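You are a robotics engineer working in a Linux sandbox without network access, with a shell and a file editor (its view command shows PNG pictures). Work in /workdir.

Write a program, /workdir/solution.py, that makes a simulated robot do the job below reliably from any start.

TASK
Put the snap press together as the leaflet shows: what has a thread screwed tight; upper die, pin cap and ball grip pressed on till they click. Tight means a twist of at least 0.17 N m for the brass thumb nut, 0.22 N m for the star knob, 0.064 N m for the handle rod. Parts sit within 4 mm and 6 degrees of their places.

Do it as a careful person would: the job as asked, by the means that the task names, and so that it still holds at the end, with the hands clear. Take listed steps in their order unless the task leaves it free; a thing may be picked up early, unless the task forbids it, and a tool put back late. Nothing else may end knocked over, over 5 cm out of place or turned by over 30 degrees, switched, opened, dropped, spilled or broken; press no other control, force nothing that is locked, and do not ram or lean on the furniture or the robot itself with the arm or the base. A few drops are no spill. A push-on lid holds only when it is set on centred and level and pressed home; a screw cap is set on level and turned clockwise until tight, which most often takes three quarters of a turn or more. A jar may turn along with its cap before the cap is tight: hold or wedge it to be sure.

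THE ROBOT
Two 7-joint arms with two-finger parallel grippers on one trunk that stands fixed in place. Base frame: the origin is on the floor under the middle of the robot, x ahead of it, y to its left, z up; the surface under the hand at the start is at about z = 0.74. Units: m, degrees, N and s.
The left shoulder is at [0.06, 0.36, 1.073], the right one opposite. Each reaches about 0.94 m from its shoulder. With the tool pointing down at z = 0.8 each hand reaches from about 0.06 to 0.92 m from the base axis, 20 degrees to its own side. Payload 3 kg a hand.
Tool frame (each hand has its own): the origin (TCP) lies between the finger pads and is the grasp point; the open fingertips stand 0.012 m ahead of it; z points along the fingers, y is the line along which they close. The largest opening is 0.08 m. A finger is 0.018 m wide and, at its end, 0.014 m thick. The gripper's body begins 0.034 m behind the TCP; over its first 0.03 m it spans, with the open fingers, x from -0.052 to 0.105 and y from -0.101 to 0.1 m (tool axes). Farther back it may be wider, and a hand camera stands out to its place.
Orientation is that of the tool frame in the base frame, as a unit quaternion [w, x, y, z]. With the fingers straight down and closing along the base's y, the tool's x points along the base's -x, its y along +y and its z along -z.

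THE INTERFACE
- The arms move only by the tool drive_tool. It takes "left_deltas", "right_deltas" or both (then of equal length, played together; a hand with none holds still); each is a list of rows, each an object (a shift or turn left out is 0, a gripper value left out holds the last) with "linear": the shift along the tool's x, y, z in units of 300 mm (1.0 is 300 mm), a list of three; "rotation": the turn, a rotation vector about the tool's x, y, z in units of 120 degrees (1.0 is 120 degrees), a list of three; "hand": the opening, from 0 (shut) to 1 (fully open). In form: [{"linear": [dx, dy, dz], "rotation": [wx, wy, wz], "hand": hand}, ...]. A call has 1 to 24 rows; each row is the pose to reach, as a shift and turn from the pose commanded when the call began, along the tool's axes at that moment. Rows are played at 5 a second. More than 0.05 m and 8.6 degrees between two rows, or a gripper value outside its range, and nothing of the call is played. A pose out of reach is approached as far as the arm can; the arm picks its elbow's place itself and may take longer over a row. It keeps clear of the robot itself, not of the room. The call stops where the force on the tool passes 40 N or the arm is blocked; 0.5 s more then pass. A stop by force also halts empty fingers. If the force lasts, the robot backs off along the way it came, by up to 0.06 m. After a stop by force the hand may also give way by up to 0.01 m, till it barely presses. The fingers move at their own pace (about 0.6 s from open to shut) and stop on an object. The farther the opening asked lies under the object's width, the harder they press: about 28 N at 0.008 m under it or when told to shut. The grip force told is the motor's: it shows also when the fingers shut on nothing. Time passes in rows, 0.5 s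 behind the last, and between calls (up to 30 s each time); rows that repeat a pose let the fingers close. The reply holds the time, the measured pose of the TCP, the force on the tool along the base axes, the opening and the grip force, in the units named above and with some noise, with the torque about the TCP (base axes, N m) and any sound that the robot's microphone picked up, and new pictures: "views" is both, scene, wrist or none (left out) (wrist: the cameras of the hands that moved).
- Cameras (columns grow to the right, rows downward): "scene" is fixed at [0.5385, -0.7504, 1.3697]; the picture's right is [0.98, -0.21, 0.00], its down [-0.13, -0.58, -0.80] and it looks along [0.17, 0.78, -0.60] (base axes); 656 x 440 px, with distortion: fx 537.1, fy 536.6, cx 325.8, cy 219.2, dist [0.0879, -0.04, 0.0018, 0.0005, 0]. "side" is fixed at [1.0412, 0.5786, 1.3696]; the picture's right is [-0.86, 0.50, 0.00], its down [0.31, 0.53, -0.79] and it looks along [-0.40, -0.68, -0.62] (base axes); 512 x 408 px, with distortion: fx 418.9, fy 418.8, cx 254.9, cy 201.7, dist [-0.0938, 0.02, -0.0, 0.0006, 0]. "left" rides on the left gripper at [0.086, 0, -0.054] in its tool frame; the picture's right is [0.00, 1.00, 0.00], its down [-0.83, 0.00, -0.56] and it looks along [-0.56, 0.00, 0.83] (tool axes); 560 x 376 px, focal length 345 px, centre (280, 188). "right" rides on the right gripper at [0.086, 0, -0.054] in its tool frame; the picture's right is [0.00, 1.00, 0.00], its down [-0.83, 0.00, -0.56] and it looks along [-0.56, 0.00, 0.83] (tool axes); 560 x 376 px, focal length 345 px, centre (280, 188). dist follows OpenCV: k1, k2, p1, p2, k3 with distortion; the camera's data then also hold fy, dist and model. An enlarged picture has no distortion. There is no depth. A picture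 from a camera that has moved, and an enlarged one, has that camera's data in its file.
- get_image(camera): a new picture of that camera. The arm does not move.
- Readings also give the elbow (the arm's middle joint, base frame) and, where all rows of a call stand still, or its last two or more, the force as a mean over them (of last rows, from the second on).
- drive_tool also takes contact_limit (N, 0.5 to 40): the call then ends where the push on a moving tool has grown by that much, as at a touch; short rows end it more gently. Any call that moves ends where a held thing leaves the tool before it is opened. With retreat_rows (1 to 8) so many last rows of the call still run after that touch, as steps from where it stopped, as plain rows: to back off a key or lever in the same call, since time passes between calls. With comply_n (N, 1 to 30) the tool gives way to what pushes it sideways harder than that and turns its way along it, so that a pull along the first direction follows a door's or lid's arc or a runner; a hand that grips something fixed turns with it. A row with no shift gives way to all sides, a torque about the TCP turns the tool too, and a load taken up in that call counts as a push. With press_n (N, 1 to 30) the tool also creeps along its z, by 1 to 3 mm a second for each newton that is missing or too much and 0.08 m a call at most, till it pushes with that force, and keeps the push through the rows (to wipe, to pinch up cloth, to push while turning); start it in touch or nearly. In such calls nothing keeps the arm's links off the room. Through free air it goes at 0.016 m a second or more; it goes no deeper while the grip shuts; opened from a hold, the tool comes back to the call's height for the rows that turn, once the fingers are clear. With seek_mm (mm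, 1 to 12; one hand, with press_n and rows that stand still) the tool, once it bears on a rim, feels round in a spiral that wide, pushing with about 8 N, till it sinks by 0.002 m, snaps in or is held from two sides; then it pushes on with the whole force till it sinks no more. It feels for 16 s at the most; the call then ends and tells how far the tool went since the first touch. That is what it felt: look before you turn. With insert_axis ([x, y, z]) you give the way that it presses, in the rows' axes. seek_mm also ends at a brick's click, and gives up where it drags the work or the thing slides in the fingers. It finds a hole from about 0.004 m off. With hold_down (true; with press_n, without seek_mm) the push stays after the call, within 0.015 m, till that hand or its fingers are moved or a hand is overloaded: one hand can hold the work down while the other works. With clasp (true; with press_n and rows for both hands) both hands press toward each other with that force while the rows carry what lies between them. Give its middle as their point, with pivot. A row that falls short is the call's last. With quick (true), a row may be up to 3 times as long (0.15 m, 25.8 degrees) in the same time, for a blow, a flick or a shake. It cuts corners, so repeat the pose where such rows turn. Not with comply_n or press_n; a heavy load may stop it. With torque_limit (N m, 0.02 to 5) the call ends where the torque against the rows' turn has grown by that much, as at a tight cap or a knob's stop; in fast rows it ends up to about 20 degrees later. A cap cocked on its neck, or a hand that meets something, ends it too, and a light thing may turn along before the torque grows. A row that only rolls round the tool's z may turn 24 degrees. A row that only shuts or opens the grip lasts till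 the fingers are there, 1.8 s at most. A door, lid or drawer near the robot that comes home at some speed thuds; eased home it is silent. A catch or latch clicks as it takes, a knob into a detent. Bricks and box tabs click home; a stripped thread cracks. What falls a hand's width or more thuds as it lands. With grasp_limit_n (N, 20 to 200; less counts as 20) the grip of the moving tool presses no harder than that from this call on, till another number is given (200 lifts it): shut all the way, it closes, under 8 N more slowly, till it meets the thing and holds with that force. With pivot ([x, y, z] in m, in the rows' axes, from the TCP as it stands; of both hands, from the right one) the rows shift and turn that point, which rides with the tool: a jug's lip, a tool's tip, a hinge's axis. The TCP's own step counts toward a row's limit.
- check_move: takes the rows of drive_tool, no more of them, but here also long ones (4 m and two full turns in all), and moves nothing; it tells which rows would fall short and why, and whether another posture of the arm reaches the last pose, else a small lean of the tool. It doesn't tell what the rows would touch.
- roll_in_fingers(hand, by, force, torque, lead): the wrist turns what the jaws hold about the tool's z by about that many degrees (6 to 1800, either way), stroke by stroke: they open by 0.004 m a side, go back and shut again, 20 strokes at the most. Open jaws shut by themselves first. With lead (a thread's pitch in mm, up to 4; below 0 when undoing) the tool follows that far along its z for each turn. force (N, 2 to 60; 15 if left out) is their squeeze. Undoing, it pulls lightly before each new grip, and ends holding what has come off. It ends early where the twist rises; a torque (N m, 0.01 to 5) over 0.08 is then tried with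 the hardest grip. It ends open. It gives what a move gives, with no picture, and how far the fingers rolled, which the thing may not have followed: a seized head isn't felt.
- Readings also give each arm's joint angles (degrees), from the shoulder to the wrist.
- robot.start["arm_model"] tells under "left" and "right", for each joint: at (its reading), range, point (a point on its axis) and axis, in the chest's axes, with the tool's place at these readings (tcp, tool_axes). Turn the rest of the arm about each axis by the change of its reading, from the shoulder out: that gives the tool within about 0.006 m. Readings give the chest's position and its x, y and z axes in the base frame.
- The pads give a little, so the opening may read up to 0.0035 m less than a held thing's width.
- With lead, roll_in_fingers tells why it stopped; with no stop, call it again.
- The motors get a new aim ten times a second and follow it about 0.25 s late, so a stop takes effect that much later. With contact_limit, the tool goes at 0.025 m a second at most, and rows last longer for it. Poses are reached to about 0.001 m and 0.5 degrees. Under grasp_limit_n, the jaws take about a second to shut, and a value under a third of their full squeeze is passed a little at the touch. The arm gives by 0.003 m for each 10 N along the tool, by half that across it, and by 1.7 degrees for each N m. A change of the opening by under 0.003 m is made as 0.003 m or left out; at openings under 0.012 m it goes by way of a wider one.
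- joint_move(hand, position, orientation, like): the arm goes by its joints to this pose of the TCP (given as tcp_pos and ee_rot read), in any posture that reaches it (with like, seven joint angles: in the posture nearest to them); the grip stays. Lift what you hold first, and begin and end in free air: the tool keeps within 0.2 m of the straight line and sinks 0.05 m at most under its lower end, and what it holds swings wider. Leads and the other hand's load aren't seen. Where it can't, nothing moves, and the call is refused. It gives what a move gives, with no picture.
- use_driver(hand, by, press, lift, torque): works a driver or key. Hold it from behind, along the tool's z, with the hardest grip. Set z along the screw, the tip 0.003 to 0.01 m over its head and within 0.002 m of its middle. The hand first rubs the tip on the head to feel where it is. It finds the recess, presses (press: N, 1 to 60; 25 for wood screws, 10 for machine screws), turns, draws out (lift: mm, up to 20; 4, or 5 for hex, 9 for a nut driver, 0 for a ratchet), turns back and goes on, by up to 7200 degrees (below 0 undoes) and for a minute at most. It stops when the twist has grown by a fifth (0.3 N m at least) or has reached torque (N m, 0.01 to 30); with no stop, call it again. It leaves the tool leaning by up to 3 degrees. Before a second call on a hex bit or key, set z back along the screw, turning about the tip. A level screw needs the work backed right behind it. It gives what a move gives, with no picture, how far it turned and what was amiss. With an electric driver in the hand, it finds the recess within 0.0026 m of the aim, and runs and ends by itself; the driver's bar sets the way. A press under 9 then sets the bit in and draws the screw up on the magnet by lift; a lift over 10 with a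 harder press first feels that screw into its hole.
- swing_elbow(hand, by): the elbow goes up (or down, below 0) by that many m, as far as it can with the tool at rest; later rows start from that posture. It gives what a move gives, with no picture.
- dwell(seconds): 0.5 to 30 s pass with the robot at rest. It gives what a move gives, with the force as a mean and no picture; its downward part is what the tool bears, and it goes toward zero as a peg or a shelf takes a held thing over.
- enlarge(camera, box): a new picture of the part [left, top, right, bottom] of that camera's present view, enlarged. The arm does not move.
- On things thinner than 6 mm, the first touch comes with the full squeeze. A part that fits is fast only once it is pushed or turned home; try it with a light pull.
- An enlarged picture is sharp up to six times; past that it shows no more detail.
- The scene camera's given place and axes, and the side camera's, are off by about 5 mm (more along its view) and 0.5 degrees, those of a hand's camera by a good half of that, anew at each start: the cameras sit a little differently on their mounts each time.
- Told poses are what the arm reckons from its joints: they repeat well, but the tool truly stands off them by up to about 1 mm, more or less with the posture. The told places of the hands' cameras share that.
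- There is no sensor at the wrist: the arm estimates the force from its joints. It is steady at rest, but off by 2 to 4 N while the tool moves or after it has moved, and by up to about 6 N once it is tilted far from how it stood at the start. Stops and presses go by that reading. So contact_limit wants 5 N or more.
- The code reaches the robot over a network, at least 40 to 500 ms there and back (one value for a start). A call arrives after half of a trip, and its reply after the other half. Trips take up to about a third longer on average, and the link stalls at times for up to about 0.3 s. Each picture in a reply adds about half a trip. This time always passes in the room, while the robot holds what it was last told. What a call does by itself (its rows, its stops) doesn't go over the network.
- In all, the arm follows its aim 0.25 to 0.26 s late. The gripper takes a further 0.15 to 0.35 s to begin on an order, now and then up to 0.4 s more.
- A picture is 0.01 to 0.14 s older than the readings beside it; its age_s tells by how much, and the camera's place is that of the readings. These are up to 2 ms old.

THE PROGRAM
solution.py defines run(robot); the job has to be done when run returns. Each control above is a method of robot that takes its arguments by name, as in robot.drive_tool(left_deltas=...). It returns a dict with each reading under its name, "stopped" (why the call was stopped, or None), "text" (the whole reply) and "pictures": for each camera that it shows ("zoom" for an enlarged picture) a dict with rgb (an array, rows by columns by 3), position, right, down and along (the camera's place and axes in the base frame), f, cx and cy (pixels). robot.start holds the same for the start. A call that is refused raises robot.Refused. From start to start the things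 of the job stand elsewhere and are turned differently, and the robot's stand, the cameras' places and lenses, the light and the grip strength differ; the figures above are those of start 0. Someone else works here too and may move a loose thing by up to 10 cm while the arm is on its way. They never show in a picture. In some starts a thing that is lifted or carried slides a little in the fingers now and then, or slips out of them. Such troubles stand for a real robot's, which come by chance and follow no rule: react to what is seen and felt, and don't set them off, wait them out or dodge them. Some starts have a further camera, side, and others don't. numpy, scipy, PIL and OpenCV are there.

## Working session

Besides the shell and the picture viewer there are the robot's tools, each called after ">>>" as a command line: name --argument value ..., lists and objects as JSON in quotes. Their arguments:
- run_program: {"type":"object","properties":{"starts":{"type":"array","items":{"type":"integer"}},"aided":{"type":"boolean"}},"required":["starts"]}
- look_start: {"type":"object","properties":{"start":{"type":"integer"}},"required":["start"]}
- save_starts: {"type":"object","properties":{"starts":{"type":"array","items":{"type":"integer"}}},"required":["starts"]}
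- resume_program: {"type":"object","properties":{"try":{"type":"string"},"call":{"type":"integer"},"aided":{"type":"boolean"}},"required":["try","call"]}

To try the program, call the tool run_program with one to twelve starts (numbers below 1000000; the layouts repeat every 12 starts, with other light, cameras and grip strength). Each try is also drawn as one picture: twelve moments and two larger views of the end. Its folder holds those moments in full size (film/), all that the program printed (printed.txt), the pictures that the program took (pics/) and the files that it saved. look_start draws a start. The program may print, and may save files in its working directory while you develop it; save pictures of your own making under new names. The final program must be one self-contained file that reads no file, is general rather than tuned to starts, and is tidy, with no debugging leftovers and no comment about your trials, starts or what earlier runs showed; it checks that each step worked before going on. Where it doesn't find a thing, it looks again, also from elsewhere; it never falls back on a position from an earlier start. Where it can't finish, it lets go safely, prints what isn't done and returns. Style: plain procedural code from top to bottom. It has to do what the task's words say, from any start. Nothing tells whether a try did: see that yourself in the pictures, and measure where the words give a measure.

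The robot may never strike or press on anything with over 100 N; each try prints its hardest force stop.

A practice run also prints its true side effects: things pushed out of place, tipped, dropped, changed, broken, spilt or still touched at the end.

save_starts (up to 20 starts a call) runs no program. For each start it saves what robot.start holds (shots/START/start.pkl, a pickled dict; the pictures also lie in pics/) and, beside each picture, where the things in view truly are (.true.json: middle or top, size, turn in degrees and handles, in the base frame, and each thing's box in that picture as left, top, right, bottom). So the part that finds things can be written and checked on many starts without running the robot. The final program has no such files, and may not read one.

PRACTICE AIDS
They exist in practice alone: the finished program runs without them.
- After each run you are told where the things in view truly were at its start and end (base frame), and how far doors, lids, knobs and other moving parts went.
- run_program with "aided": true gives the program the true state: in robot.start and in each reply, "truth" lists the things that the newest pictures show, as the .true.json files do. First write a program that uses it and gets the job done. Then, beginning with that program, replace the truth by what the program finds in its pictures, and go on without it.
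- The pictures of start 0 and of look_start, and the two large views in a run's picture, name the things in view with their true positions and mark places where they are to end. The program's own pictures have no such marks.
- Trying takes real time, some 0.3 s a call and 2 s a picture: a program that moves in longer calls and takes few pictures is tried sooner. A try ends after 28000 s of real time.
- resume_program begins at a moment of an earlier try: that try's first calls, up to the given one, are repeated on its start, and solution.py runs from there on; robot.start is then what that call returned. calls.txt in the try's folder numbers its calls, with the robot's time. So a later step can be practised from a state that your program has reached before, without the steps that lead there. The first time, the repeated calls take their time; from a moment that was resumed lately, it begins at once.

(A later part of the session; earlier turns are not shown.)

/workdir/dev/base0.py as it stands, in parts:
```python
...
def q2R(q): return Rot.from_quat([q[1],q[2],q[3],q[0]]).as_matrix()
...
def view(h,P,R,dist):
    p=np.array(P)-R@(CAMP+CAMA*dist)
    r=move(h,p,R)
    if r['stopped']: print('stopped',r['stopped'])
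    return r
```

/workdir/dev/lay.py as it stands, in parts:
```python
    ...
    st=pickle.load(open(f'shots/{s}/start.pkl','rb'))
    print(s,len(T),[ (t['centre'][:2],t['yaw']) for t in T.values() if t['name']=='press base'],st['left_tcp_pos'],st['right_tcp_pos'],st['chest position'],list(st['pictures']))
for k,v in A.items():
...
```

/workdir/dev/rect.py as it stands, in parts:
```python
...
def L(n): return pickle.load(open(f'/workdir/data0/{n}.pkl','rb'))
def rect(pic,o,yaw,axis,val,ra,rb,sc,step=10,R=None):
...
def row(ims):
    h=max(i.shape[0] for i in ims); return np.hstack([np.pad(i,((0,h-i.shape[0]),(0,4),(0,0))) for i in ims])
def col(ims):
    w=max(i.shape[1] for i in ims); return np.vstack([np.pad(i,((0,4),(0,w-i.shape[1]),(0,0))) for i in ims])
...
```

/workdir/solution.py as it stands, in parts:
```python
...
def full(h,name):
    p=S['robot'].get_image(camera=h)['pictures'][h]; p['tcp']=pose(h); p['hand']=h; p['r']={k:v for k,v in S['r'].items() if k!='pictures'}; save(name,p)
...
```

View /workdir/pics/m1.png

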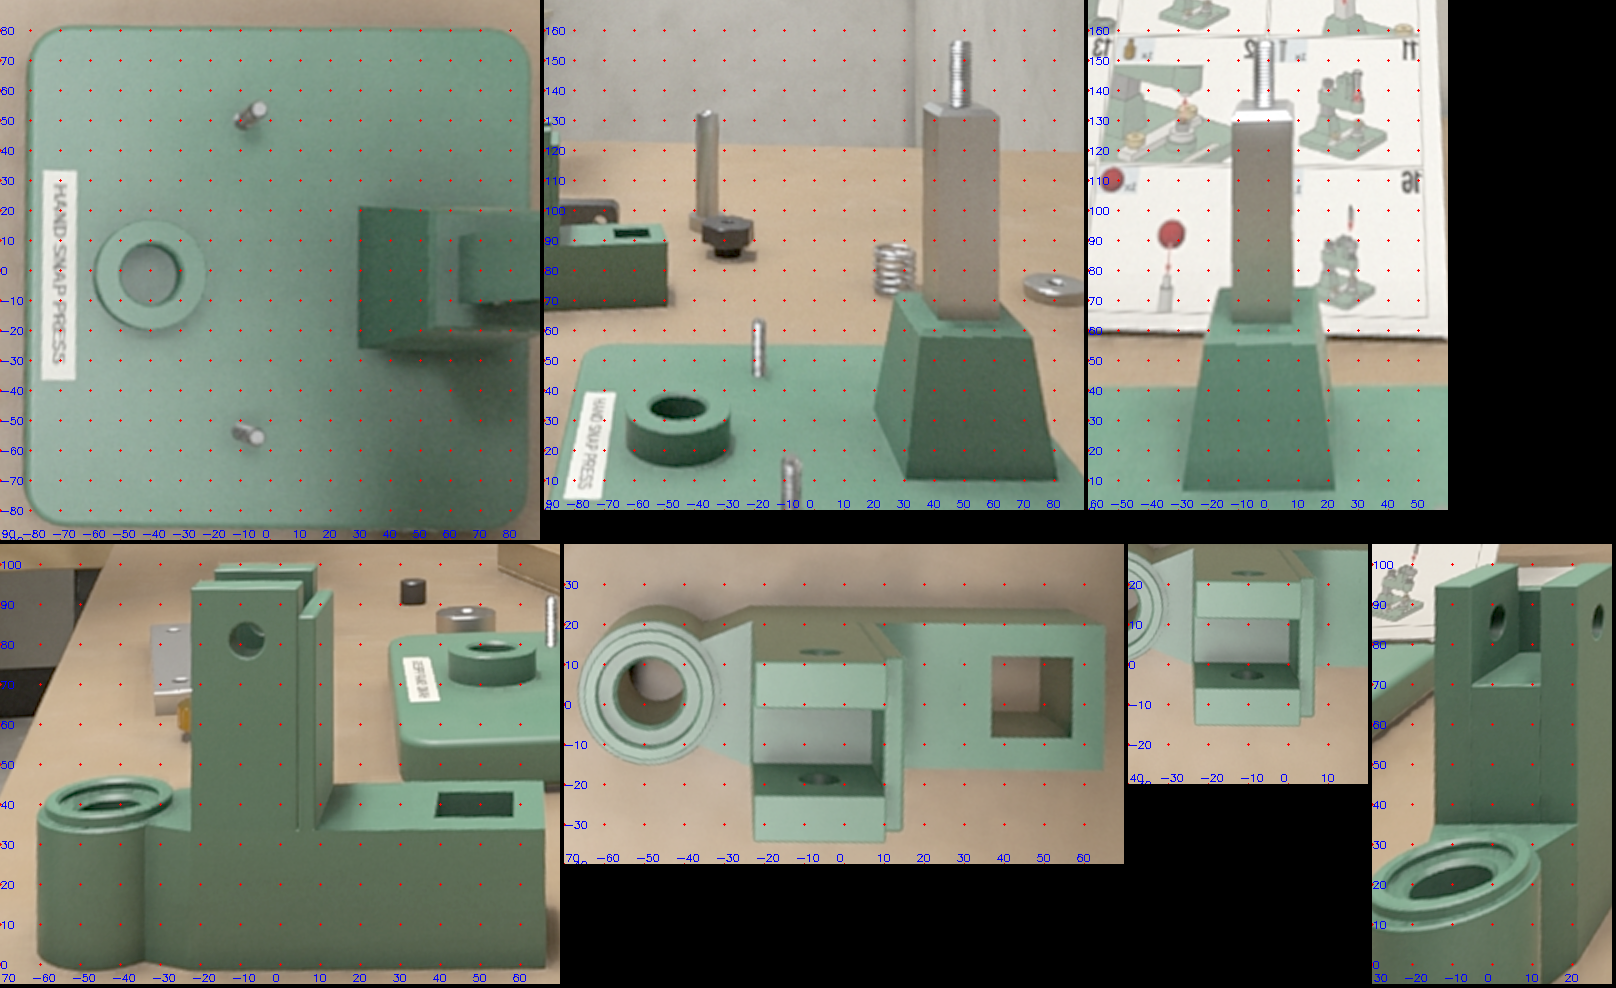

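```bash
cd /workdir; mkdir -p src; cat > src/a_geom.py <<'E'
"""Assembles the hand snap press in the order of its leaflet.

Lengths are in mm, angles in degrees, poses are 4 x 4 matrices in the robot's base frame.
Parts are found by fitting their drawn outlines to the pictures of the hand cameras.
"""
import itertools
from types import SimpleNamespace

import cv2
import numpy as np
from scipy.spatial import ConvexHull
from scipy.spatial.transform import Rotation

# ---------------------------------------------------------------- poses

X, Y, Z = np.eye(3)


def shift(x=0.0, y=0.0, z=0.0):
    pose = np.eye(4)
    pose[:3, 3] = x, y, z
    return pose


def turn(x=0.0, y=0.0, z=0.0):
    pose = np.eye(4)
    pose[:3, :3] = cv2.Rodrigues(np.radians([x, y, z]))[0]
    return pose


def inv(pose):
    back = np.eye(4)
    back[:3, :3] = pose[:3, :3].T
    back[:3, 3] = -pose[:3, 3] @ pose[:3, :3]
    return back


def apply(pose, points):
    return np.asarray(points, float) @ pose[:3, :3].T + pose[:3, 3]


def rotvec(pose):
    return Rotation.from_matrix(pose[:3, :3]).as_rotvec(degrees=True)


def norm(vectors):
    return np.linalg.norm(vectors, axis=-1)


def unit(vectors):
    return vectors / np.maximum(norm(vectors), 1e-12)[..., None]


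def wrap(angle, period=360):
    return (angle + period / 2) % period - period / 2


def yaw_of(pose):
    return np.degrees(np.arctan2(pose[1, 0], pose[0, 0]))


def angle_between(a, b):
    return np.degrees(np.arctan2(norm(np.cross(a, b)), np.dot(a, b)))


def placed(pose, position):
    """The same orientation at another position."""
    moved = pose.copy()
    moved[:3, 3] = position
    return moved


def swing(a, b):
    """The least turn that takes direction a to direction b."""
    return turn(*(unit(np.cross(a, b)) * angle_between(a, b)))


def blend(a, b, share):
    return placed(a @ turn(*(rotvec(inv(a) @ b) * share)), a[:3, 3] + (b[:3, 3] - a[:3, 3]) * share)


# ---------------------------------------------------------------- shapes
# A shape is a union of convex pieces, plus rims (of holes) drawn on their faces.

def circle(radius, z, sides=40):
    angles = np.arange(sides) * 2 * np.pi / sides
    return np.c_[radius * np.cos(angles), radius * np.sin(angles), np.full(sides, float(z))]


def square(half, z):
    return np.array([[half, half, z], [-half, half, z], [-half, -half, z], [half, -half, z]], float)


def lathe(*profile, section=circle):
    """Corners of the convex piece with the given (radius, height) sections."""
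    return np.vstack([section(radius, z) for radius, z in profile])


def box(xs, ys, zs):
    return np.array(list(itertools.product(xs, ys, zs)), float)


def rounded(xs, ys, radii, z, inset=0.0):
    """A rectangle with round corners; radii go anticlockwise from the +x +y corner."""
    corners = []
    for k, (x, y) in enumerate([(1, 1), (0, 1), (0, 0), (1, 0)]):
        arc = np.radians(np.linspace(90 * k, 90 * k + 90, 7))
        middle = xs[x] + (1 - 2 * x) * radii[k], ys[y] + (1 - 2 * y) * radii[k], z
        corners.append(middle + (radii[k] - inset) * np.c_[np.cos(arc), np.sin(arc), 0 * arc])
    return np.vstack(corners)


def along_edges(starts, ends, spacing):
    """Points spread evenly along edges, and the edge that each lies on."""
    counts = np.maximum(1, np.round(norm(ends - starts) / spacing)).astype(int)
    edge = np.repeat(np.arange(len(starts)), counts)
    share = (np.arange(len(edge)) - np.repeat(np.cumsum(counts) - counts, counts) + 0.5) / counts[edge]
    return starts[edge] + (ends - starts)[edge] * share[:, None], edge, (norm(ends - starts) / counts)[edge]


def depth_outside(shape, points):
    """About how far each point (in the shape's frame) lies outside it; below 0 is inside."""
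    return np.min([(points @ planes[:, :3].T + planes[:, 3]).max(-1) for planes in shape.planes], axis=0)


def make_shape(pieces, rims=(), spacing=1.0):
    """pieces: (tone, corners); rims: (closed line, normal of the face that it lies on)."""
    shape = SimpleNamespace(tones=[tone for tone, _ in pieces], corners=[c for _, c in pieces], planes=[])
    edges = []
    for corners in shape.corners:
        hull = ConvexHull(corners)
        shape.planes.append(hull.equations[np.unique(hull.equations.round(4), axis=0, return_index=True)[1]])
        normals = hull.equations[:, :3]
        for k in range(3):
            other = hull.neighbors[:, k]
            real = (other > np.arange(len(other))) & ((normals * normals[other]).sum(1) < 0.99999)
            ends = [corners[hull.simplices[real, (k + i) % 3]] for i in (1, 2)]
            edges.append(np.stack(ends + [normals[real], normals[other[real]]], 1))
    solid_edges = sum(len(e) for e in edges)
    for line, normal in rims:
        edges.append(np.stack([line, np.roll(line, 1, 0), 0 * line + normal, 0 * line + normal], 1))
    starts, ends, side_a, side_b = np.vstack(edges).transpose(1, 0, 2)
    points, edge, length = along_edges(starts, ends, spacing)
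    tangent, side_a, side_b = unit(ends - starts)[edge], side_a[edge], side_b[edge]
    rim = edge >= solid_edges
    sharp = rim | ((side_a * side_b).sum(1) < np.cos(np.radians(33)))
    around = [np.cos(a) * side_a + np.sin(a) * np.cross(tangent, side_a) for a in np.radians(np.arange(15, 360, 30))]
    filled = sum(depth_outside(shape, points + 0.1 * way) < 0 for way in around)
    keep = rim | ((filled < 12) & ~(sharp & (filled == 6)))     # neither buried nor a flush seam
    shape.points, shape.tangent, shape.length = points[keep], tangent[keep], length[keep]
    shape.side_a, shape.side_b, shape.sharp = side_a[keep], side_b[keep], sharp[keep]
    every = np.vstack(shape.corners)
    shape.low, shape.high = every.min(0), every.max(0)
    shape.middle = (shape.low + shape.high) / 2
    shape.radius = norm(every - shape.middle).max()
    return shape
E
cat > dev/pm.py <<'E'
# parametric models for measuring
def studp(r,z0,z1,c): return lathe((r,z0),(r,z1-c),(r-c,z1))
SIDE=turn(90,0,0)
def m_base(d):
    pl=np.vstack([rounded((-d.hx,d.hx),(-d.hy,d.hy),[d.rc]*4,z,i) for z,i in [(d.z0,0)]+[(d.top-d.f+d.f*np.sin(a),d.f-d.f*np.cos(a)) for a in np.radians([0,22,45,68,90])]])
    return make_shape([('g',pl),('g',lathe((d.br,d.top),(d.br,d.bz))+[d.bx,0,0]),
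      ('g',lathe((d.p0,d.top),(d.p1,d.pz),section=square)+[d.cx,0,0]),
      ('s',lathe((d.ch,d.pz),(d.ch,d.cz0),(d.ch1,d.cz),section=square)+[d.cx,0,0]),
      ('s',studp(d.tr,d.cz,d.tz,1)+[d.cx,0,0])]+[('s',studp(d.sr,d.top,d.sz,.8)+[d.sx,s*d.sy,0]) for s in(-1,1)],
      [(circle(d.bh,d.bz)+[d.bx,0,0],Z),(box((d.l0,d.l1),(-d.ly,d.ly),(d.top,))[[0,1,3,2]],Z)],2)
def m_head(d):
    return make_shape([('g',box((d.t0,d.xe),(-d.w,d.w),(0,d.h))),('g',np.vstack([box((d.t0,),(-d.w,d.w),(0,d.h)),box((-38,),(-d.nw,d.nw),(0,d.h))])),
      ('g',lathe((d.nr,0),(d.nr,d.h))+[-48,0,0]),('g',lathe((d.rr,d.h),(d.rr,d.rz))+[-48,0,0]),
      ('g',box((d.t0,d.t1),(-d.w,d.w),(d.h,d.fl))),('g',box((d.t0,d.t1),(d.sw,d.w),(d.fl,d.top))),('g',box((d.t0,d.t1),(-d.w,-d.sw),(d.fl,d.top))),
      ('g',box((d.t1,d.t2),(-d.bw,d.bw),(d.h,d.bz)))],
      [(circle(d.ri,d.rz)+[-48,0,0],Z),(square(d.sq,d.h)+[d.cx,0,0],Z)]+[(apply(shift(d.px,s*d.w,d.pz)@SIDE,circle(d.pr,0)),s*Y) for s in(-1,1)],1.5)
def m_lever(d):
    body=np.vstack([apply(SIDE,rounded((-d.l,d.l),(0,d.h),[d.r0,d.r1,d.r2,d.r2],s*d.w)) for s in(-1,1)])
    return make_shape([('k',body),('s',studp(d.sr,d.h,d.sz,1)+[d.sx,0,0])],[(apply(shift(d.px,s*d.w,d.pz)@SIDE,circle(d.pr,0)),s*Y) for s in(-1,1)])
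def m_two(d):
    return make_shape([('s',lathe((d.r0-d.c0,0),(d.r0,d.c0),(d.r0,d.z0))),('s',lathe((d.r1,d.z0),(d.r1,d.z1-d.c1),(d.r1-d.c1,d.z1)))],[(circle(d.rh,d.z1),Z)] if hasattr(d,'rh') else [])
def m_one(d):
    return make_shape([('s',lathe((d.r1,0),(d.r1,d.z1-d.c1),(d.r1-d.c1,d.z1)))],[(circle(d.rh,d.z1),Z)] if hasattr(d,'rh') else [])
def m_upper(d):
    return make_shape([('b',lathe((d.r,0),(d.r,d.z0),(d.r1,d.z1))),('b',lathe((d.r2,d.z1),(d.r3,d.z2)))],[],.5)
def m_ball(d):
    return make_shape([('r',lathe(*[(d.r*np.cos(a),d.z+d.r*np.sin(a)) for a in np.radians(np.arange(-67,89,9))]))])
def m_fence(d):
    return make_shape([('s',box((-d.w,d.w),(-d.l,d.l),(0,d.h)))],[(circle(d.r,d.h)+[0,s*d.y,0],Z) for s in(-1,1)])
def m_rack(d):
    return make_shape([('s',box((-d.w,d.w),(-d.l,d.l),(0,d.h)))],[],2)
def m_spacer(d):
    return make_shape([('s',lathe((d.a,0),(d.a,d.h),section=square))],[(square(d.b,d.h),Z)])
def m_knob(d):
    a=np.radians(np.arange(-30,31,7.5)); r=d.r1+d.am*np.cos(6*a)
    lobe=np.vstack([np.c_[np.r_[0,r*np.cos(a)],np.r_[0,r*np.sin(a)],np.full(10,z)] for z in (d.z0,d.z1)])
    return make_shape([('k',lathe((d.r0,0),(d.r0,d.z0)))]+[('k',apply(turn(0,0,k*60),lobe)) for k in range(6)],[(circle(d.rh,d.z1),Z)])
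def m_spring(d):
    return make_shape([('s',lathe((d.r-1,0),(d.r-.3,.3),(d.r,1),(d.r,d.h-1),(d.r-.3,d.h-.3),(d.r-1,d.h)))])
PM=dict(
 base=(m_base,dict(hx=83,hy=83,rc=15,z0=2,top=20,f=2.5,br=18,bz=30,bx=-45,bh=10,cx=51,p0=24,p1=17.5,pz=65,ch=10,cz0=131,ch1=8,cz=134,tr=3.5,tz=156,sr=2.7,sz=42,sx=-11,sy=52,l0=-77,l1=-66,ly=34.5),(747,-28,740,6)),
 head=(m_head,dict(t0=-22,t1=5,t2=9,xe=66,w=18,h=35,nw=12,nr=17.5,rr=16,rz=37,ri=13,fl=70,sw=8.5,top=95,bw=17.3,bz=88,sq=10.3,cx=48,px=-8,pz=82,pr=4.5),(612,147,740,13)),
 lever=(m_lever,dict(l=33.5,h=24,w=8,r0=5,r1=8,r2=3,sr=3.7,sz=36,sx=-10,px=21.5,pz=12,pr=4.3),(600,264,740,4)),
 holder=(m_two,dict(r0=9.5,c0=1,z0=9.5,r1=14.5,z1=21,c1=.5,rh=5.2),(715,-159,740,0)),
 nut=(m_two,dict(r0=8,c0=.5,z0=4,r1=12,z1=14,c1=.4,rh=3.8),(630,-157,740,0)),
 cap=(m_one,dict(r1=8,z1=14,c1=.5),(708,-291,740,0)),
 collar=(m_one,dict(r1=16,z1=8,c1=.5,rh=5.2),(887,184,740,0)),
 lower=(m_one,dict(r1=8.5,z1=12,c1=.5),(831,-232,766,0)),
 upper=(m_upper,dict(r=6.5,z0=12,r1=4.2,z1=14.2,r2=1.8,r3=1,z2=16),(823,-276,766,0)),
 pin=(m_two,dict(r0=4,c0=.01,z0=24,r1=8,z1=34,c1=1),(815,-321,766,0)),
 rod=(m_two,dict(r0=7,c0=.01,z0=42,r1=4,z1=54,c1=1),(807,-365,766,0)),
 ram=(m_two,dict(r0=11.5,c0=1,z0=9,r1=7.3,z1=80,c1=1.5,rh=3.7),(690,293,740,0)),
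 ball=(m_ball,dict(r=15,z=14),(634,-223,740,0)),
 fence=(m_fence,dict(w=11,l=70,h=10,r=3.6,y=52),(576,-148,740,-3)),
 rack=(m_rack,dict(w=20,l=95,h=26),(819,-298,740,-10)),
 spacer=(m_spacer,dict(a=14,h=35,b=11.5),(904,124,740,13)),
 knob=(m_knob,dict(r0=9,z0=8,r1=15.8,am=1,z1=21,rh=4.5),(706,237,740,-72)),
 spring=(m_spring,dict(r=11.5,h=25),(801,182,740,0)),
)
E
cat > src/c_fit.py <<'E'


# ---------------------------------------------------------------- outlines in pictures

def camera_pose(view):
    return view.told @ MOUNT[view.hand]


def project(view, points, camera=None):
    local = apply(inv(camera_pose(view) if camera is None else camera), points)
    return local[..., :2] / np.maximum(local[..., 2:], 1.0) * view.f + view.centre


def in_frame(view, pixels, margin=3):
    height, width = view.image.shape[:2]
    return ((pixels >= margin) & (pixels <= (width - 1 - margin, height - 1 - margin))).all(-1)


def sample(image, pixels):
    """Image values at an (n, m, 2) array of pixel positions."""
    return cv2.remap(image, pixels.astype(np.float32), None, cv2.INTER_LINEAR)


def hidden(points, eye, bodies):
    """Which points cannot be seen from the eye because one of the (shape, pose) bodies is in the way."""
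    covered = np.zeros(len(points), bool)
    for shape, pose in bodies:
        local, source = apply(inv(pose), points), apply(inv(pose), eye)
        way = unit(source - local)
        for corners, planes in zip(shape.corners, shape.planes):
            middle = corners.mean(0)
            near = np.flatnonzero(~covered & (norm(np.cross(middle - local, way)) < norm(corners - middle).max()))
            height = local[near] @ planes[:, :3].T + planes[:, 3] + 0.05
            rate = way[near] @ planes[:, :3].T + 1e-9
            reach = -height / rate
            enter = np.where(rate < 0, reach, 0).max(1, initial=0)
            leave = np.where(rate > 0, reach, np.inf).min(1)
            covered[near] = (enter < leave) & (enter < norm(source - local[near]))
    return covered


def outline(view, shape, pose, others=(), most=400):
    """The shape's visible edge points (in its frame), their pixels and the edges' normals in the picture."""
    eye = camera_pose(view)[:3, 3]
    sight = unit(apply(inv(pose), eye) - shape.points)
    face_a, face_b = (sight * shape.side_a).sum(1), (sight * shape.side_b).sum(1)
    shown = np.flatnonzero((face_a * face_b < 0) | (shape.sharp & (np.minimum(face_a, face_b) > 0.08)))
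    points = apply(pose, shape.points[shown])
    pixels = project(view, points)
    run = project(view, points + 0.1 * shape.tangent[shown] @ pose[:3, :3].T) - pixels
    drawn = np.cumsum(norm(run) * 10 * shape.length[shown] * in_frame(view, pixels))
    pick = np.flatnonzero(np.diff(np.floor(drawn / max(1.5, drawn[-1] / most)), prepend=0))
    pick = pick[~hidden(points[pick], eye, [(shape, pose), *others, *view.blockers])]
    return shape.points[shown[pick]], pixels[pick], unit(run[pick]) @ [[0, 1], [-1, 0]]


def prepare(view, rgb):
    """Gives the view its colour gradients and a field that tells how clearly an edge runs in which direction."""
    view.image = np.log(rgb.astype(np.float32) + 12)
    grey = view.image.mean(2, keepdims=True)
    smooth = cv2.GaussianBlur(grey + 1.5 * (view.image - grey), (0, 0), 0.9)
    view.dx, view.dy = (cv2.Sobel(smooth, cv2.CV_32F, i, 1 - i, scale=0.125) for i in (1, 0))
    xx, xy, yy = ((a * b).sum(2) for a, b in ((view.dx, view.dx), (view.dx, view.dy), (view.dy, view.dy)))
    view.grain = max(0.004, float(np.sqrt(np.percentile(xx + yy, 40))))
    view.field = np.dstack([xx - yy, 2 * xy]) / (xx + yy + (3.5 * view.grain) ** 2)[..., None]


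def doubled(normals):
    return np.stack([normals[..., 0] ** 2 - normals[..., 1] ** 2, 2 * normals[..., 0] * normals[..., 1]], -1)


def edges_across(view, pixels, normals, reach):
    """Offsets and strengths of the picture's edges along each normal; the strength is 0 where there is none."""
    steps = np.arange(-reach - 1, reach + 2)
    line = pixels[:, None] + steps[:, None] * normals[:, None]
    side = (normals @ [[0, 1], [-1, 0]])[:, None]
    dx, dy = (sum(sample(g, line + k * side) for k in (-2, 0, 2)) / 3 for g in (view.dx, view.dy))
    nx, ny = normals[:, None, None, 0], normals[:, None, None, 1]
    across, along = norm(dx * nx + dy * ny), norm(dy * nx - dx * ny)[:, 1:-1]
    before, here, after = across[:, :-2], across[:, 1:-1], across[:, 2:]
    peak = (here > before) & (here >= after) & (here > 1.6 * view.grain) & (here > 2 * along)
    offsets = steps[1:-1] + np.where(peak, 0.5 * (before - after) / np.minimum(before - 2 * here + after, -1e-9), 0)
    return offsets, peak * here / (here + 5 * view.grain)
E
cat > dev/meas.py <<'E'
import sys,glob,pickle,time,os
for f in ['src/a_geom.py','src/c_fit.py','dev/pm.py']: exec(open('/workdir/'+f).read())
from scipy.spatial import cKDTree
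np.set_printoptions(precision=2,suppress=True,linewidth=170)
MOUNT=dict(left=np.eye(4),right=np.eye(4))
def load(f):
    p=pickle.load(open(f,'rb')); T=np.eye(4); T[:3,:3]=Rotation.from_matrix(np.c_[p['right'],p['down'],p['along']]).as_matrix(); T[:3,3]=p['position']*1000
    v=SimpleNamespace(told=T,hand=p['hand'],f=p['f'],centre=np.array([p['cx'],p['cy']])-.5,blockers=[],rgb=p['rgb'],name=os.path.basename(f)[:-4],raw=p); prepare(v,p['rgb']); return v
def six(x): return shift(*x[:3])@turn(*x[3:6])
def draw(v,px,sc=1):
    im=(255*(v.rgb[:,:,::-1]/255.)**.6).astype(np.uint8).copy()
    for u in px: cv2.circle(im,(int(round(u[0])),int(round(u[1]))),0,(0,0,255),-1)
    im=im[::-1,::-1].copy(); cv2.putText(im,v.name,(3,14),0,.45,(0,255,255)); return im
def mont(ims,cols,out):
    while len(ims)%cols: ims.append(ims[0]*0)
    cv2.imwrite(out,np.vstack([np.hstack(ims[i:i+cols]) for i in range(0,len(ims),cols)]))
def views_of(n):
    ns=['base','boss','col'] if n=='base' else [n]
    return [load(f) for m in ns for f in sorted(glob.glob(f'/workdir/data0/v*_{m}.pkl'))]
ST=pickle.load(open('/workdir/dev/meas.pkl','rb')) if os.path.exists('/workdir/dev/meas.pkl') else dict(mount=dict(left=np.zeros(6),right=np.zeros(6)),dims={},pose={})
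def solve(names,sigmas,mount=False,dims=True,fix=(),vs=0.4,freez=False):
    V={n:views_of(n) for n in names}
    P={}; prior={}
    for h in MOUNT:
        for i in range(6): P['m',h,i]=ST['mount'][h][i]; prior['m',h,i]=((0,3 if i<3 else .4) if mount else None)
    for n in names:
        for i in range(4): P['p',n,i]=ST['pose'].get(n,PM[n][2])[i]; prior['p',n,i]=(PM[n][2][i],[3,3,1 if freez else .3,10][i])
        for k,val in PM[n][1].items(): P['d',n,k]=val if k in fix else ST['dims'].get(n,{}).get(k,val); prior['d',n,k]=(val,1. if val>1.01 or val<0 else .1*val) if dims and k not in fix else None
        for v in V[n]:
            for i in range(3): P['v',v.name[:3],i]=0; prior['v',v.name[:3],i]=(0,vs)
    def build(P,n): return PM[n][0](SimpleNamespace(**{k:P['d',n,k] for k in PM[n][1]}))
    def ps(P,n,v):
        for h in MOUNT: MOUNT[h]=six([P['m',h,i] for i in range(6)])
        return shift(*[P['p',n,i]+P['v',v.name[:3],i] for i in range(3)])@turn(0,0,P['p',n,3])
    keys=[k for k in P if prior[k]]
    for sg in sigmas:
        data=[]
        for n in names:
            sh=build(P,n); var={k:build({**P,k:P[k]+.004},n) for k in keys if k[:2]==('d',n)}
            mv={}
            for k,s2 in var.items():
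                feat=lambda s:np.c_[s.points,3*(s.side_a+s.side_b)]
                d,i=cKDTree(feat(s2)).query(feat(sh)); dd=s2.points[i]-sh.points; dd-=sh.tangent*(dd*sh.tangent).sum(1)[:,None]; dd[norm(dd)>.012]=0; mv[k]=dd/.004
            tree=cKDTree(sh.points)
            for v in V[n]:
                T=ps(P,n,v); pts,px,nr=outline(v,sh,T,most=700)
                if len(pts)<5: continue
                mm=norm(apply(T,pts.mean(0))-v.told[:3,3])/v.f
                off,st=edges_across(v,px,nr,int(3*sg/mm+2)); J=np.zeros((len(pts),len(keys))); idx=tree.query(pts)[1]
                for j,k in enumerate(keys):
                    if k in mv: J[:,j]=((project(v,apply(ps(P,n,v),pts+.01*mv[k][idx]))-px)*nr).sum(1)/.01
                    elif k[:2] in(('m',v.hand),('p',n),('v',v.name[:3])): T2=ps({**P,k:P[k]+.01},n,v); J[:,j]=((project(v,apply(T2,pts))-px)*nr).sum(1)/.01
                data.append((J,off,st,max(sg/mm,.7)))
        dx=np.zeros(len(keys)); pw=np.array([prior[k][1]**-2 for k in keys]); p0=np.array([prior[k][0]-P[k] for k in keys])
        for it in range(12):
            H=np.diag(pw); g=pw*p0; q=[]
            for J,off,st,s in data:
                w=st*np.exp(-.5*((off-(J@dx)[:,None])/s)**2); tot=w.sum(1); tgt=(w*off).sum(1)/(tot+1e-9); W=tot/(tot+.1); q.append(W.mean()); W=W/s**2/3
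                H=H+J.T@(J*W[:,None]); g=g+J.T@(W*tgt)
            dx=np.linalg.solve(H,g)
        for k,d in zip(keys,dx): P[k]+=d
    ims=[]
    for n in names:
        ST['dims'][n]={k:P['d',n,k] for k in PM[n][1]}; ST['pose'][n]=[P['p',n,i] for i in range(4)]
        print(n,np.array(ST['pose'][n]),' '.join(f'{k}={v:.2f}' for k,v in ST['dims'][n].items()) if dims else '','q=%.2f'%np.mean(q))
        sh=build(P,n)
        for v in V[n]: ims.append(draw(v,outline(v,sh,ps(P,n,v),most=900)[1]))
    if mount:
        for h in MOUNT: ST['mount'][h]=np.array([P['m',h,i] for i in range(6)]); print(h,ST['mount'][h])
        print({k[1]:np.array([P['v',k[1],i] for i in range(3)]).round(2).tolist() for k in P if k[0]=='v'})
    pickle.dump(ST,open('/workdir/dev/meas.pkl','wb'))
    return ims
E
cat > /tmp/t.py <<'E'
exec(open('/workdir/dev/meas.py').read())
solve(['base','head'],[3,2,1.5,1],mount=True,dims=False)
ims=solve(['base','head'],[1,.7,.5,.3,.2],mount=True)
mont([ims[i] for i in (2,9,19,24,25,28)],3,'pics/m1.png')
E
rm -f dev/meas.pkl; time python3 /tmp/t.py
```

```text
base [744.46 -28.12 740.51   5.81]  q=0.82
head [610.95 148.04 739.39  12.42]  q=0.82
left [-2.36  1.58  2.8   0.21  0.18  0.02]
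right [-0.43  2.18 -2.28  0.83  0.24 -0.24]
{'v00': [0.1, -0.64, 0.62], 'v01': [0.3, -0.31, 0.45], 'v02': [-0.52, -0.66, -0.55], 'v03': [-1.11, -0.08, -0.95], 'v04': [0.89, -0.8, 0.2], 'v11': [-0.32, 0.85, 1.22], 'v12': [-0.07, 0.68, 0.31], 'v13': [0.68, 0.95, -0.39], 'v14': [-0.61, -0.25, -0.34], 'v15': [-0.65, 0.45, -0.27], 'v16': [-0.05, -0.24, -0.29], 'v17': [0.07, -0.07, -0.39], 'v18': [0.4, -0.14, 0.0], 'v19': [0.82, 0.27, 0.19]}
base [746.29 -28.42 739.92   5.85] hx=84.95 hy=84.97 rc=14.11 z0=3.89 top=19.64 f=3.32 br=17.77 bz=30.65 bx=-45.07 bh=9.74 cx=50.09 p0=24.01 p1=17.98 pz=62.43 ch=9.98 cz0=131.58 ch1=7.99 cz=133.82 tr=3.82 tz=155.55 sr=2.83 sz=41.50 sx=-13.07 sy=52.10 l0=-79.71 l1=-68.43 ly=35.20 q=0.76
head [611.94 148.13 739.94  12.47] t0=-22.87 t1=3.76 t2=7.78 xe=65.01 w=17.93 h=34.65 nw=11.98 nr=17.91 rr=15.64 rz=37.25 ri=13.29 fl=69.32 sw=8.73 top=94.53 bw=17.65 bz=87.38 sq=10.00 cx=46.99 px=-9.10 pz=82.05 pr=4.20 q=0.76
left [-3.23  0.07  1.83 -0.1   0.34 -0.12]
right [-1.22 -0.78 -5.04  0.34  0.29 -0.22]
{'v00': [0.17, -0.42, -0.58], 'v01': [0.06, -0.38, 0.22], 'v02': [-0.68, -0.5, -0.02], 'v03': [-1.21, -0.48, -0.08], 'v04': [0.44, -1.03, -0.05], 'v11': [0.18, 0.96, -0.07], 'v12': [0.9, 0.89, 0.17], 'v13': [0.14, 0.96, 0.26], 'v14': [-0.34, 0.06, 0.02], 'v15': [-0.35, 0.63, -0.14], 'v16': [-0.15, -0.07, 0.16], 'v17': [-0.05, -0.09, 0.08], 'v18': [0.32, -0.4, -0.23], 'v19': [0.57, -0.11, -0.0]}
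real	0m21.358s
user	0m33.205s
sys	0m2.734s
```

View /workdir/pics/m1.png

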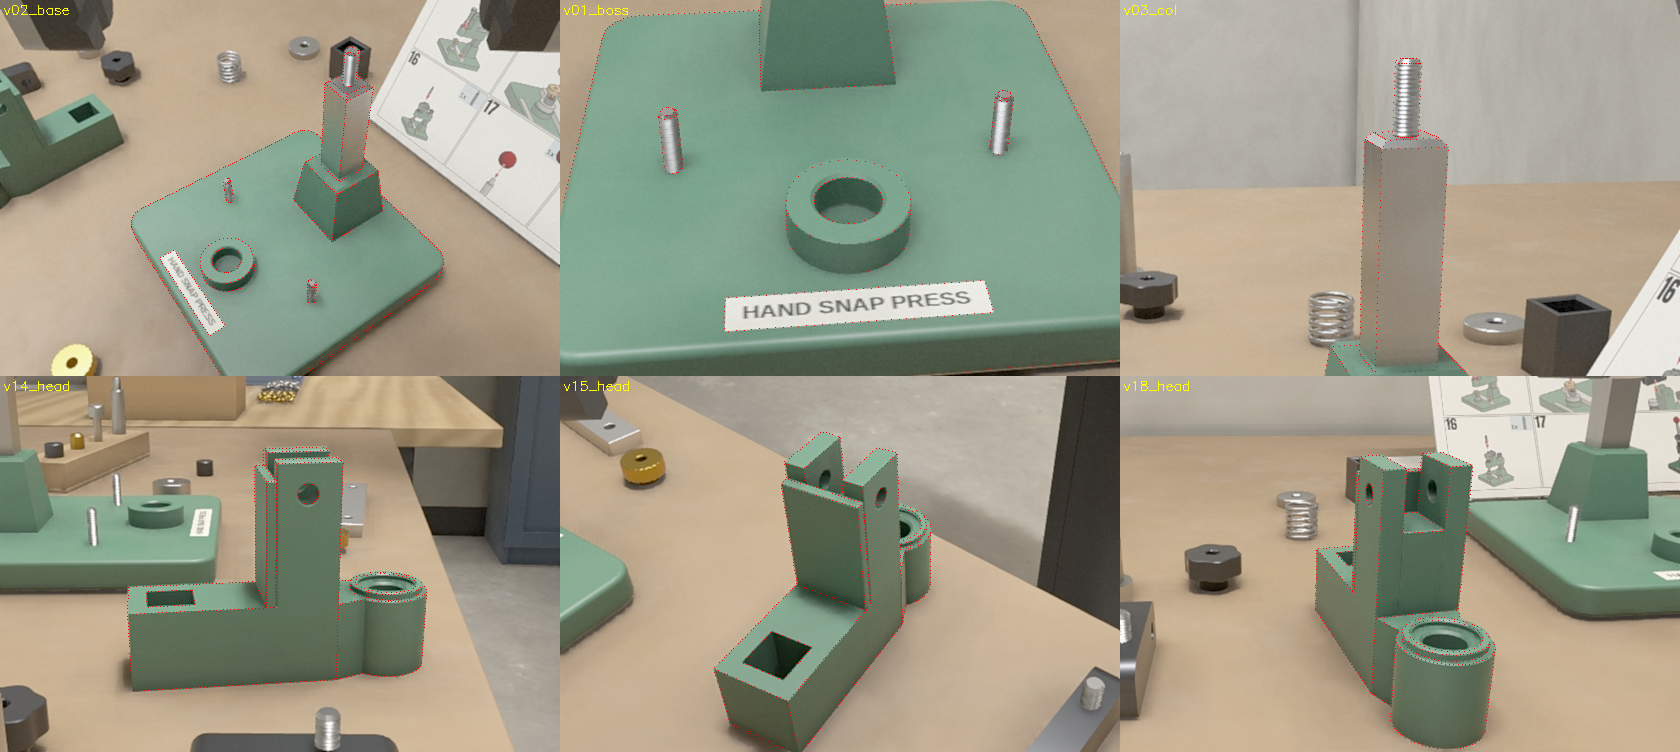

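```bash
cd /workdir; python3 - <<'E'
s=open('src/c_fit.py').read()
s=s.replace("view.image = np.log(rgb.astype(np.float32) + 12)","view.image = rgb.astype(np.float32)")
s=s.replace("    view.dx, view.dy = (cv2.Sobel(smooth, cv2.CV_32F, i, 1 - i, scale=0.125) for i in (1, 0))","    level = cv2.GaussianBlur(grey, (0, 0), 8)[..., None] + 30\n    view.dx, view.dy = (cv2.Sobel(smooth, cv2.CV_32F, i, 1 - i, scale=0.125) / level for i in (1, 0))")
s=s.replace("max(0.004,","max(0.003,")
open('src/c_fit.py','w').write(s)
E
cat > /tmp/t.py <<'E'
exec(open('/workdir/dev/meas.py').read())
solve(['base','head'],[.7,.5,.3,.2,.15],mount=True)
out=[]
for n in list(PM)[2:]:
    solve([n],[3,2,1.5,1] if n in('rack','rod','ball') else [1.5,1],dims=n in('rack','rod'),vs=.6)
    ims=solve([n],[1,.7,.5,.3,.2,.12],vs=.5,freez=n=='rack0')
    out.append(ims[{'lever':0,'ram':0,'lower':0,'upper':0,'pin':0,'rod':0,'rack':0}.get(n,2)][:,90:470] if n not in('rack','fence') else cv2.resize(ims[2],(380,376)))
mont(out,4,'pics/m1.png')
E
time python3 /tmp/t.py | grep -v '^{' | grep '=.*='
```

```text
base [746.28 -28.41 739.92   5.85] hx=84.94 hy=84.94 rc=14.10 z0=4.04 top=19.65 f=3.22 br=17.76 bz=30.71 bx=-45.06 bh=9.77 cx=50.07 p0=24.02 p1=17.99 pz=62.44 ch=9.99 cz0=131.55 ch1=8.00 cz=133.78 tr=3.83 tz=155.49 sr=2.83 sz=41.45 sx=-13.07 sy=52.06 l0=-79.64 l1=-68.43 ly=35.15 q=0.76
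head [611.94 148.15 739.92  12.47] t0=-22.88 t1=3.80 t2=7.76 xe=64.99 w=17.93 h=34.68 nw=11.96 nr=17.90 rr=15.65 rz=37.53 ri=13.30 fl=69.29 sw=8.74 top=94.53 bw=17.70 bz=87.39 sq=10.06 cx=46.97 px=-9.11 pz=82.07 pr=4.25 q=0.76
lever [599.02 264.5  739.9    3.75] l=33.90 h=23.92 w=8.02 r0=5.87 r1=8.20 r2=4.87 sr=3.97 sz=35.85 sx=-9.96 px=22.01 pz=11.92 pr=4.21 q=0.82
holder [ 713.67 -159.82  739.86   -1.69] r0=9.53 c0=0.88 z0=11.85 r1=14.99 z1=21.46 c1=0.43 rh=5.34 q=0.79
nut [ 628.96 -157.62  739.96    0.56] r0=7.63 c0=0.47 z0=5.38 r1=12.37 z1=14.06 c1=0.42 rh=3.74 q=0.69
cap [ 707.3  -291.76  740.08    4.82] r1=7.98 z1=13.77 c1=0.49 q=0.79
collar [887.03 184.85 740.13   3.23] r1=16.53 z1=7.53 c1=0.43 rh=5.34 q=0.80
lower [ 829.49 -232.97  765.95    1.07] r1=8.49 z1=11.80 c1=0.47 q=0.77
upper [ 821.55 -277.29  765.93    0.94] r=6.46 z0=11.93 r1=4.51 z1=14.00 r2=1.97 r3=1.13 z2=15.93 q=0.79
pin [ 813.69 -321.7   765.86   -2.46] r0=3.96 c0=0.01 z0=24.35 r1=7.97 z1=34.35 c1=1.00 q=0.72
rod [ 804.96 -370.6   765.95    0.06] r0=6.83 c0=0.01 z0=42.35 r1=3.76 z1=55.28 c1=0.91 q=0.82
rod [ 804.87 -370.68  765.89    6.43] r0=6.93 c0=0.01 z0=42.87 r1=3.94 z1=55.32 c1=1.02 q=0.69
ram [689.43 293.87 740.06  -5.42] r0=12.47 c0=0.86 z0=9.64 r1=7.95 z1=79.63 c1=1.20 rh=4.72 q=0.78
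ball [ 633.4  -225.56  739.92    1.01] r=15.96 z=13.09 q=0.88
fence [ 574.67 -148.97  739.96   -3.  ] w=10.75 l=69.72 h=9.65 r=3.45 y=51.95 q=0.84
rack [ 817.59 -301.77  740.08  -10.1 ] w=22.02 l=95.16 h=25.23 q=0.82
rack [ 817.34 -301.86  740.01  -10.04] w=22.03 l=95.05 h=25.56 q=0.80
spacer [903.34 124.65 740.03  13.42] a=13.98 h=34.85 b=11.43 q=0.86
knob [706.1  237.33 740.08 -42.27] r0=9.02 z0=9.01 r1=15.99 am=1.05 z1=20.27 rh=4.22 q=0.80
spring [801.04 183.26 739.81  -5.4 ] r=11.39 h=22.26 q=0.66
real	0m28.317s
user	0m43.366s
sys	0m1.263s
```

View /workdir/pics/m1.png

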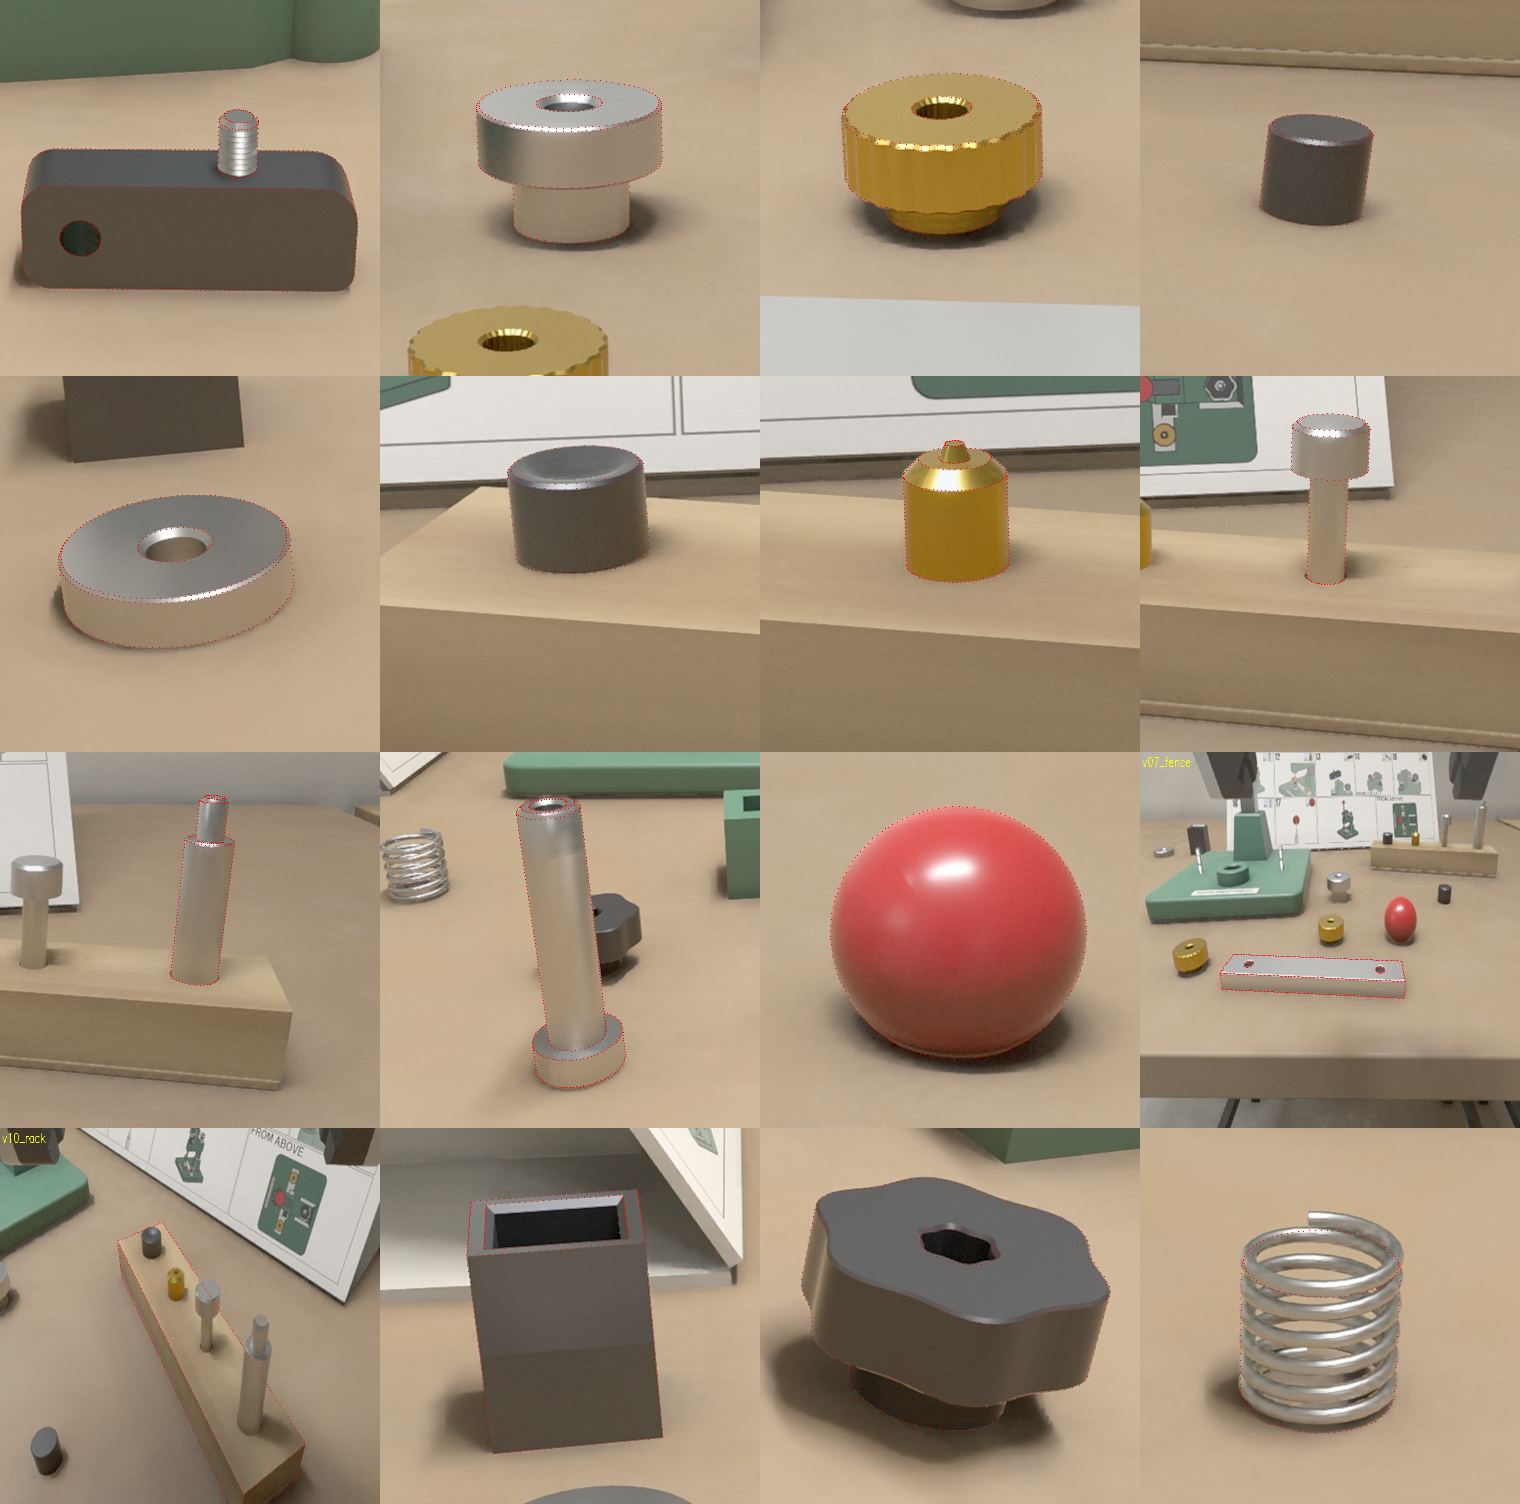

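```bash
cd /workdir; cat > /tmp/t.py <<'E'
exec(open('/workdir/dev/meas.py').read())
for h in ['left','right']:
    A=[];b=[];seen=set();rv=[]
    for f in sorted(glob.glob('data0/v*.pkl')):
        p=pickle.load(open(f,'rb'))
        if p['hand']!=h or f[6:9] in seen: continue
        seen.add(f[6:9]); t,R=p['tcp']; A.append(np.c_[R,np.eye(3)]); b.append((p['position']-t)*1000)
        rv.append(Rotation.from_matrix(R.T@np.c_[p['right'],p['down'],p['along']]).as_rotvec(degrees=True))
    A=np.vstack(A);b=np.hstack(b);x=np.linalg.lstsq(A,b,rcond=None)[0];print(h,x,(A@x-b).std(),np.mean(rv,0),np.std(rv,0))
    print(Rotation.from_rotvec(np.mean(rv,0),degrees=True).as_matrix().round(4).tolist())
for f in sorted(glob.glob('data0/v05*.pkl')):
    p=pickle.load(open(f,'rb')); print(p['position']*1000,p['along']*1000)
for f in sorted(glob.glob('data0/[fg]*.pkl')):
    p=pickle.load(open(f,'rb')); print(f,p['r']['left_gripper_width'],p['r']['right_gripper_width'],p['r']['left_grasp_force'],p['r']['right_grasp_force'])
E
python3 /tmp/t.py; cat > /tmp/t2.py <<'E'
import sys; sys.path.insert(0,'dev')
from rect import *
ims=[]
for n,ax,val,ra in [('gz_0','y',28,(-30,30)),('gz_90','x',9,(-50,50))]:
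    p=L(n); r=p['r']; ims.append(rect(p,np.array(r['right_tcp_pos']),0,ax,val,ra,(-45,18),7,step=5,R=q2R(r['right_ee_rot'])))
i2=[]
for n,ax,val,ra in [('g_0','y',0,(-70,200)),('g_90','x',0,(-130,130))]:
    p=L(n); r=p['r']; i2.append(rect(p,np.array(r['right_tcp_pos']),0,ax,val,ra,(-300,18),1.8,step=20,R=q2R(r['right_ee_rot'])))
cv2.imwrite('pics/m1.png',col([row(ims),row(i2)]))
E
python3 /tmp/t2.py
```

```text
left [ 86.17  -0.01 -54.32  -0.02   1.43  -0.06] 0.12617929289562418 [-26.77 -26.8   87.06] [0.06 0.06 0.04]
[[0.0001, -0.8271, -0.5621], [1.0, 0.0003, -0.0003], [0.0004, -0.5621, 0.8271]]
right [ 86.2   -0.11 -54.41  -1.3   -0.89  -0.44] 0.16154301948569508 [-26.76 -26.78  87.06] [0.04 0.04 0.04]
[[0.0003, -0.8273, -0.5618], [1.0, 0.0004, -0.0001], [0.0003, -0.5618, 0.8273]]
[ 597.9 -181.6  992.4] [ 238.2    5.4 -971.2]
[ 597.9 -181.6  992.4] [ 238.1    5.4 -971.2]
[ 597.9 -181.6  992.4] [ 238.2    5.4 -971.2]
[ 597.9 -181.6  992.4] [ 238.1    5.4 -971.2]
[ 597.9 -181.6  992.4] [ 238.1    5.3 -971.2]
data0/f_left_0.pkl 0.0 0.08 21.8 0.2
data0/f_left_10.pkl 0.08 0.08 0.0 0.0
data0/f_left_2.pkl 0.016 0.08 0.1 0.1
data0/f_left_5.pkl 0.0402 0.08 0.1 0.0
data0/f_right_0.pkl 0.0 0.0 22.0 22.5
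data0/f_right_10.pkl 0.0 0.08 22.2 0.0
data0/f_right_2.pkl 0.0 0.016 21.8 0.0
data0/f_right_5.pkl 0.0 0.0402 22.0 0.1
data0/g_0.pkl 0.08 0.032 0.1 0.2
data0/g_45.pkl 0.08 0.032 0.0 0.0
data0/g_90.pkl 0.08 0.032 0.0 0.1
data0/gz_0.pkl 0.08 0.032 0.1 0.2
data0/gz_45.pkl 0.08 0.032 0.0 0.0
data0/gz_90.pkl 0.08 0.032 0.0 0.1
```

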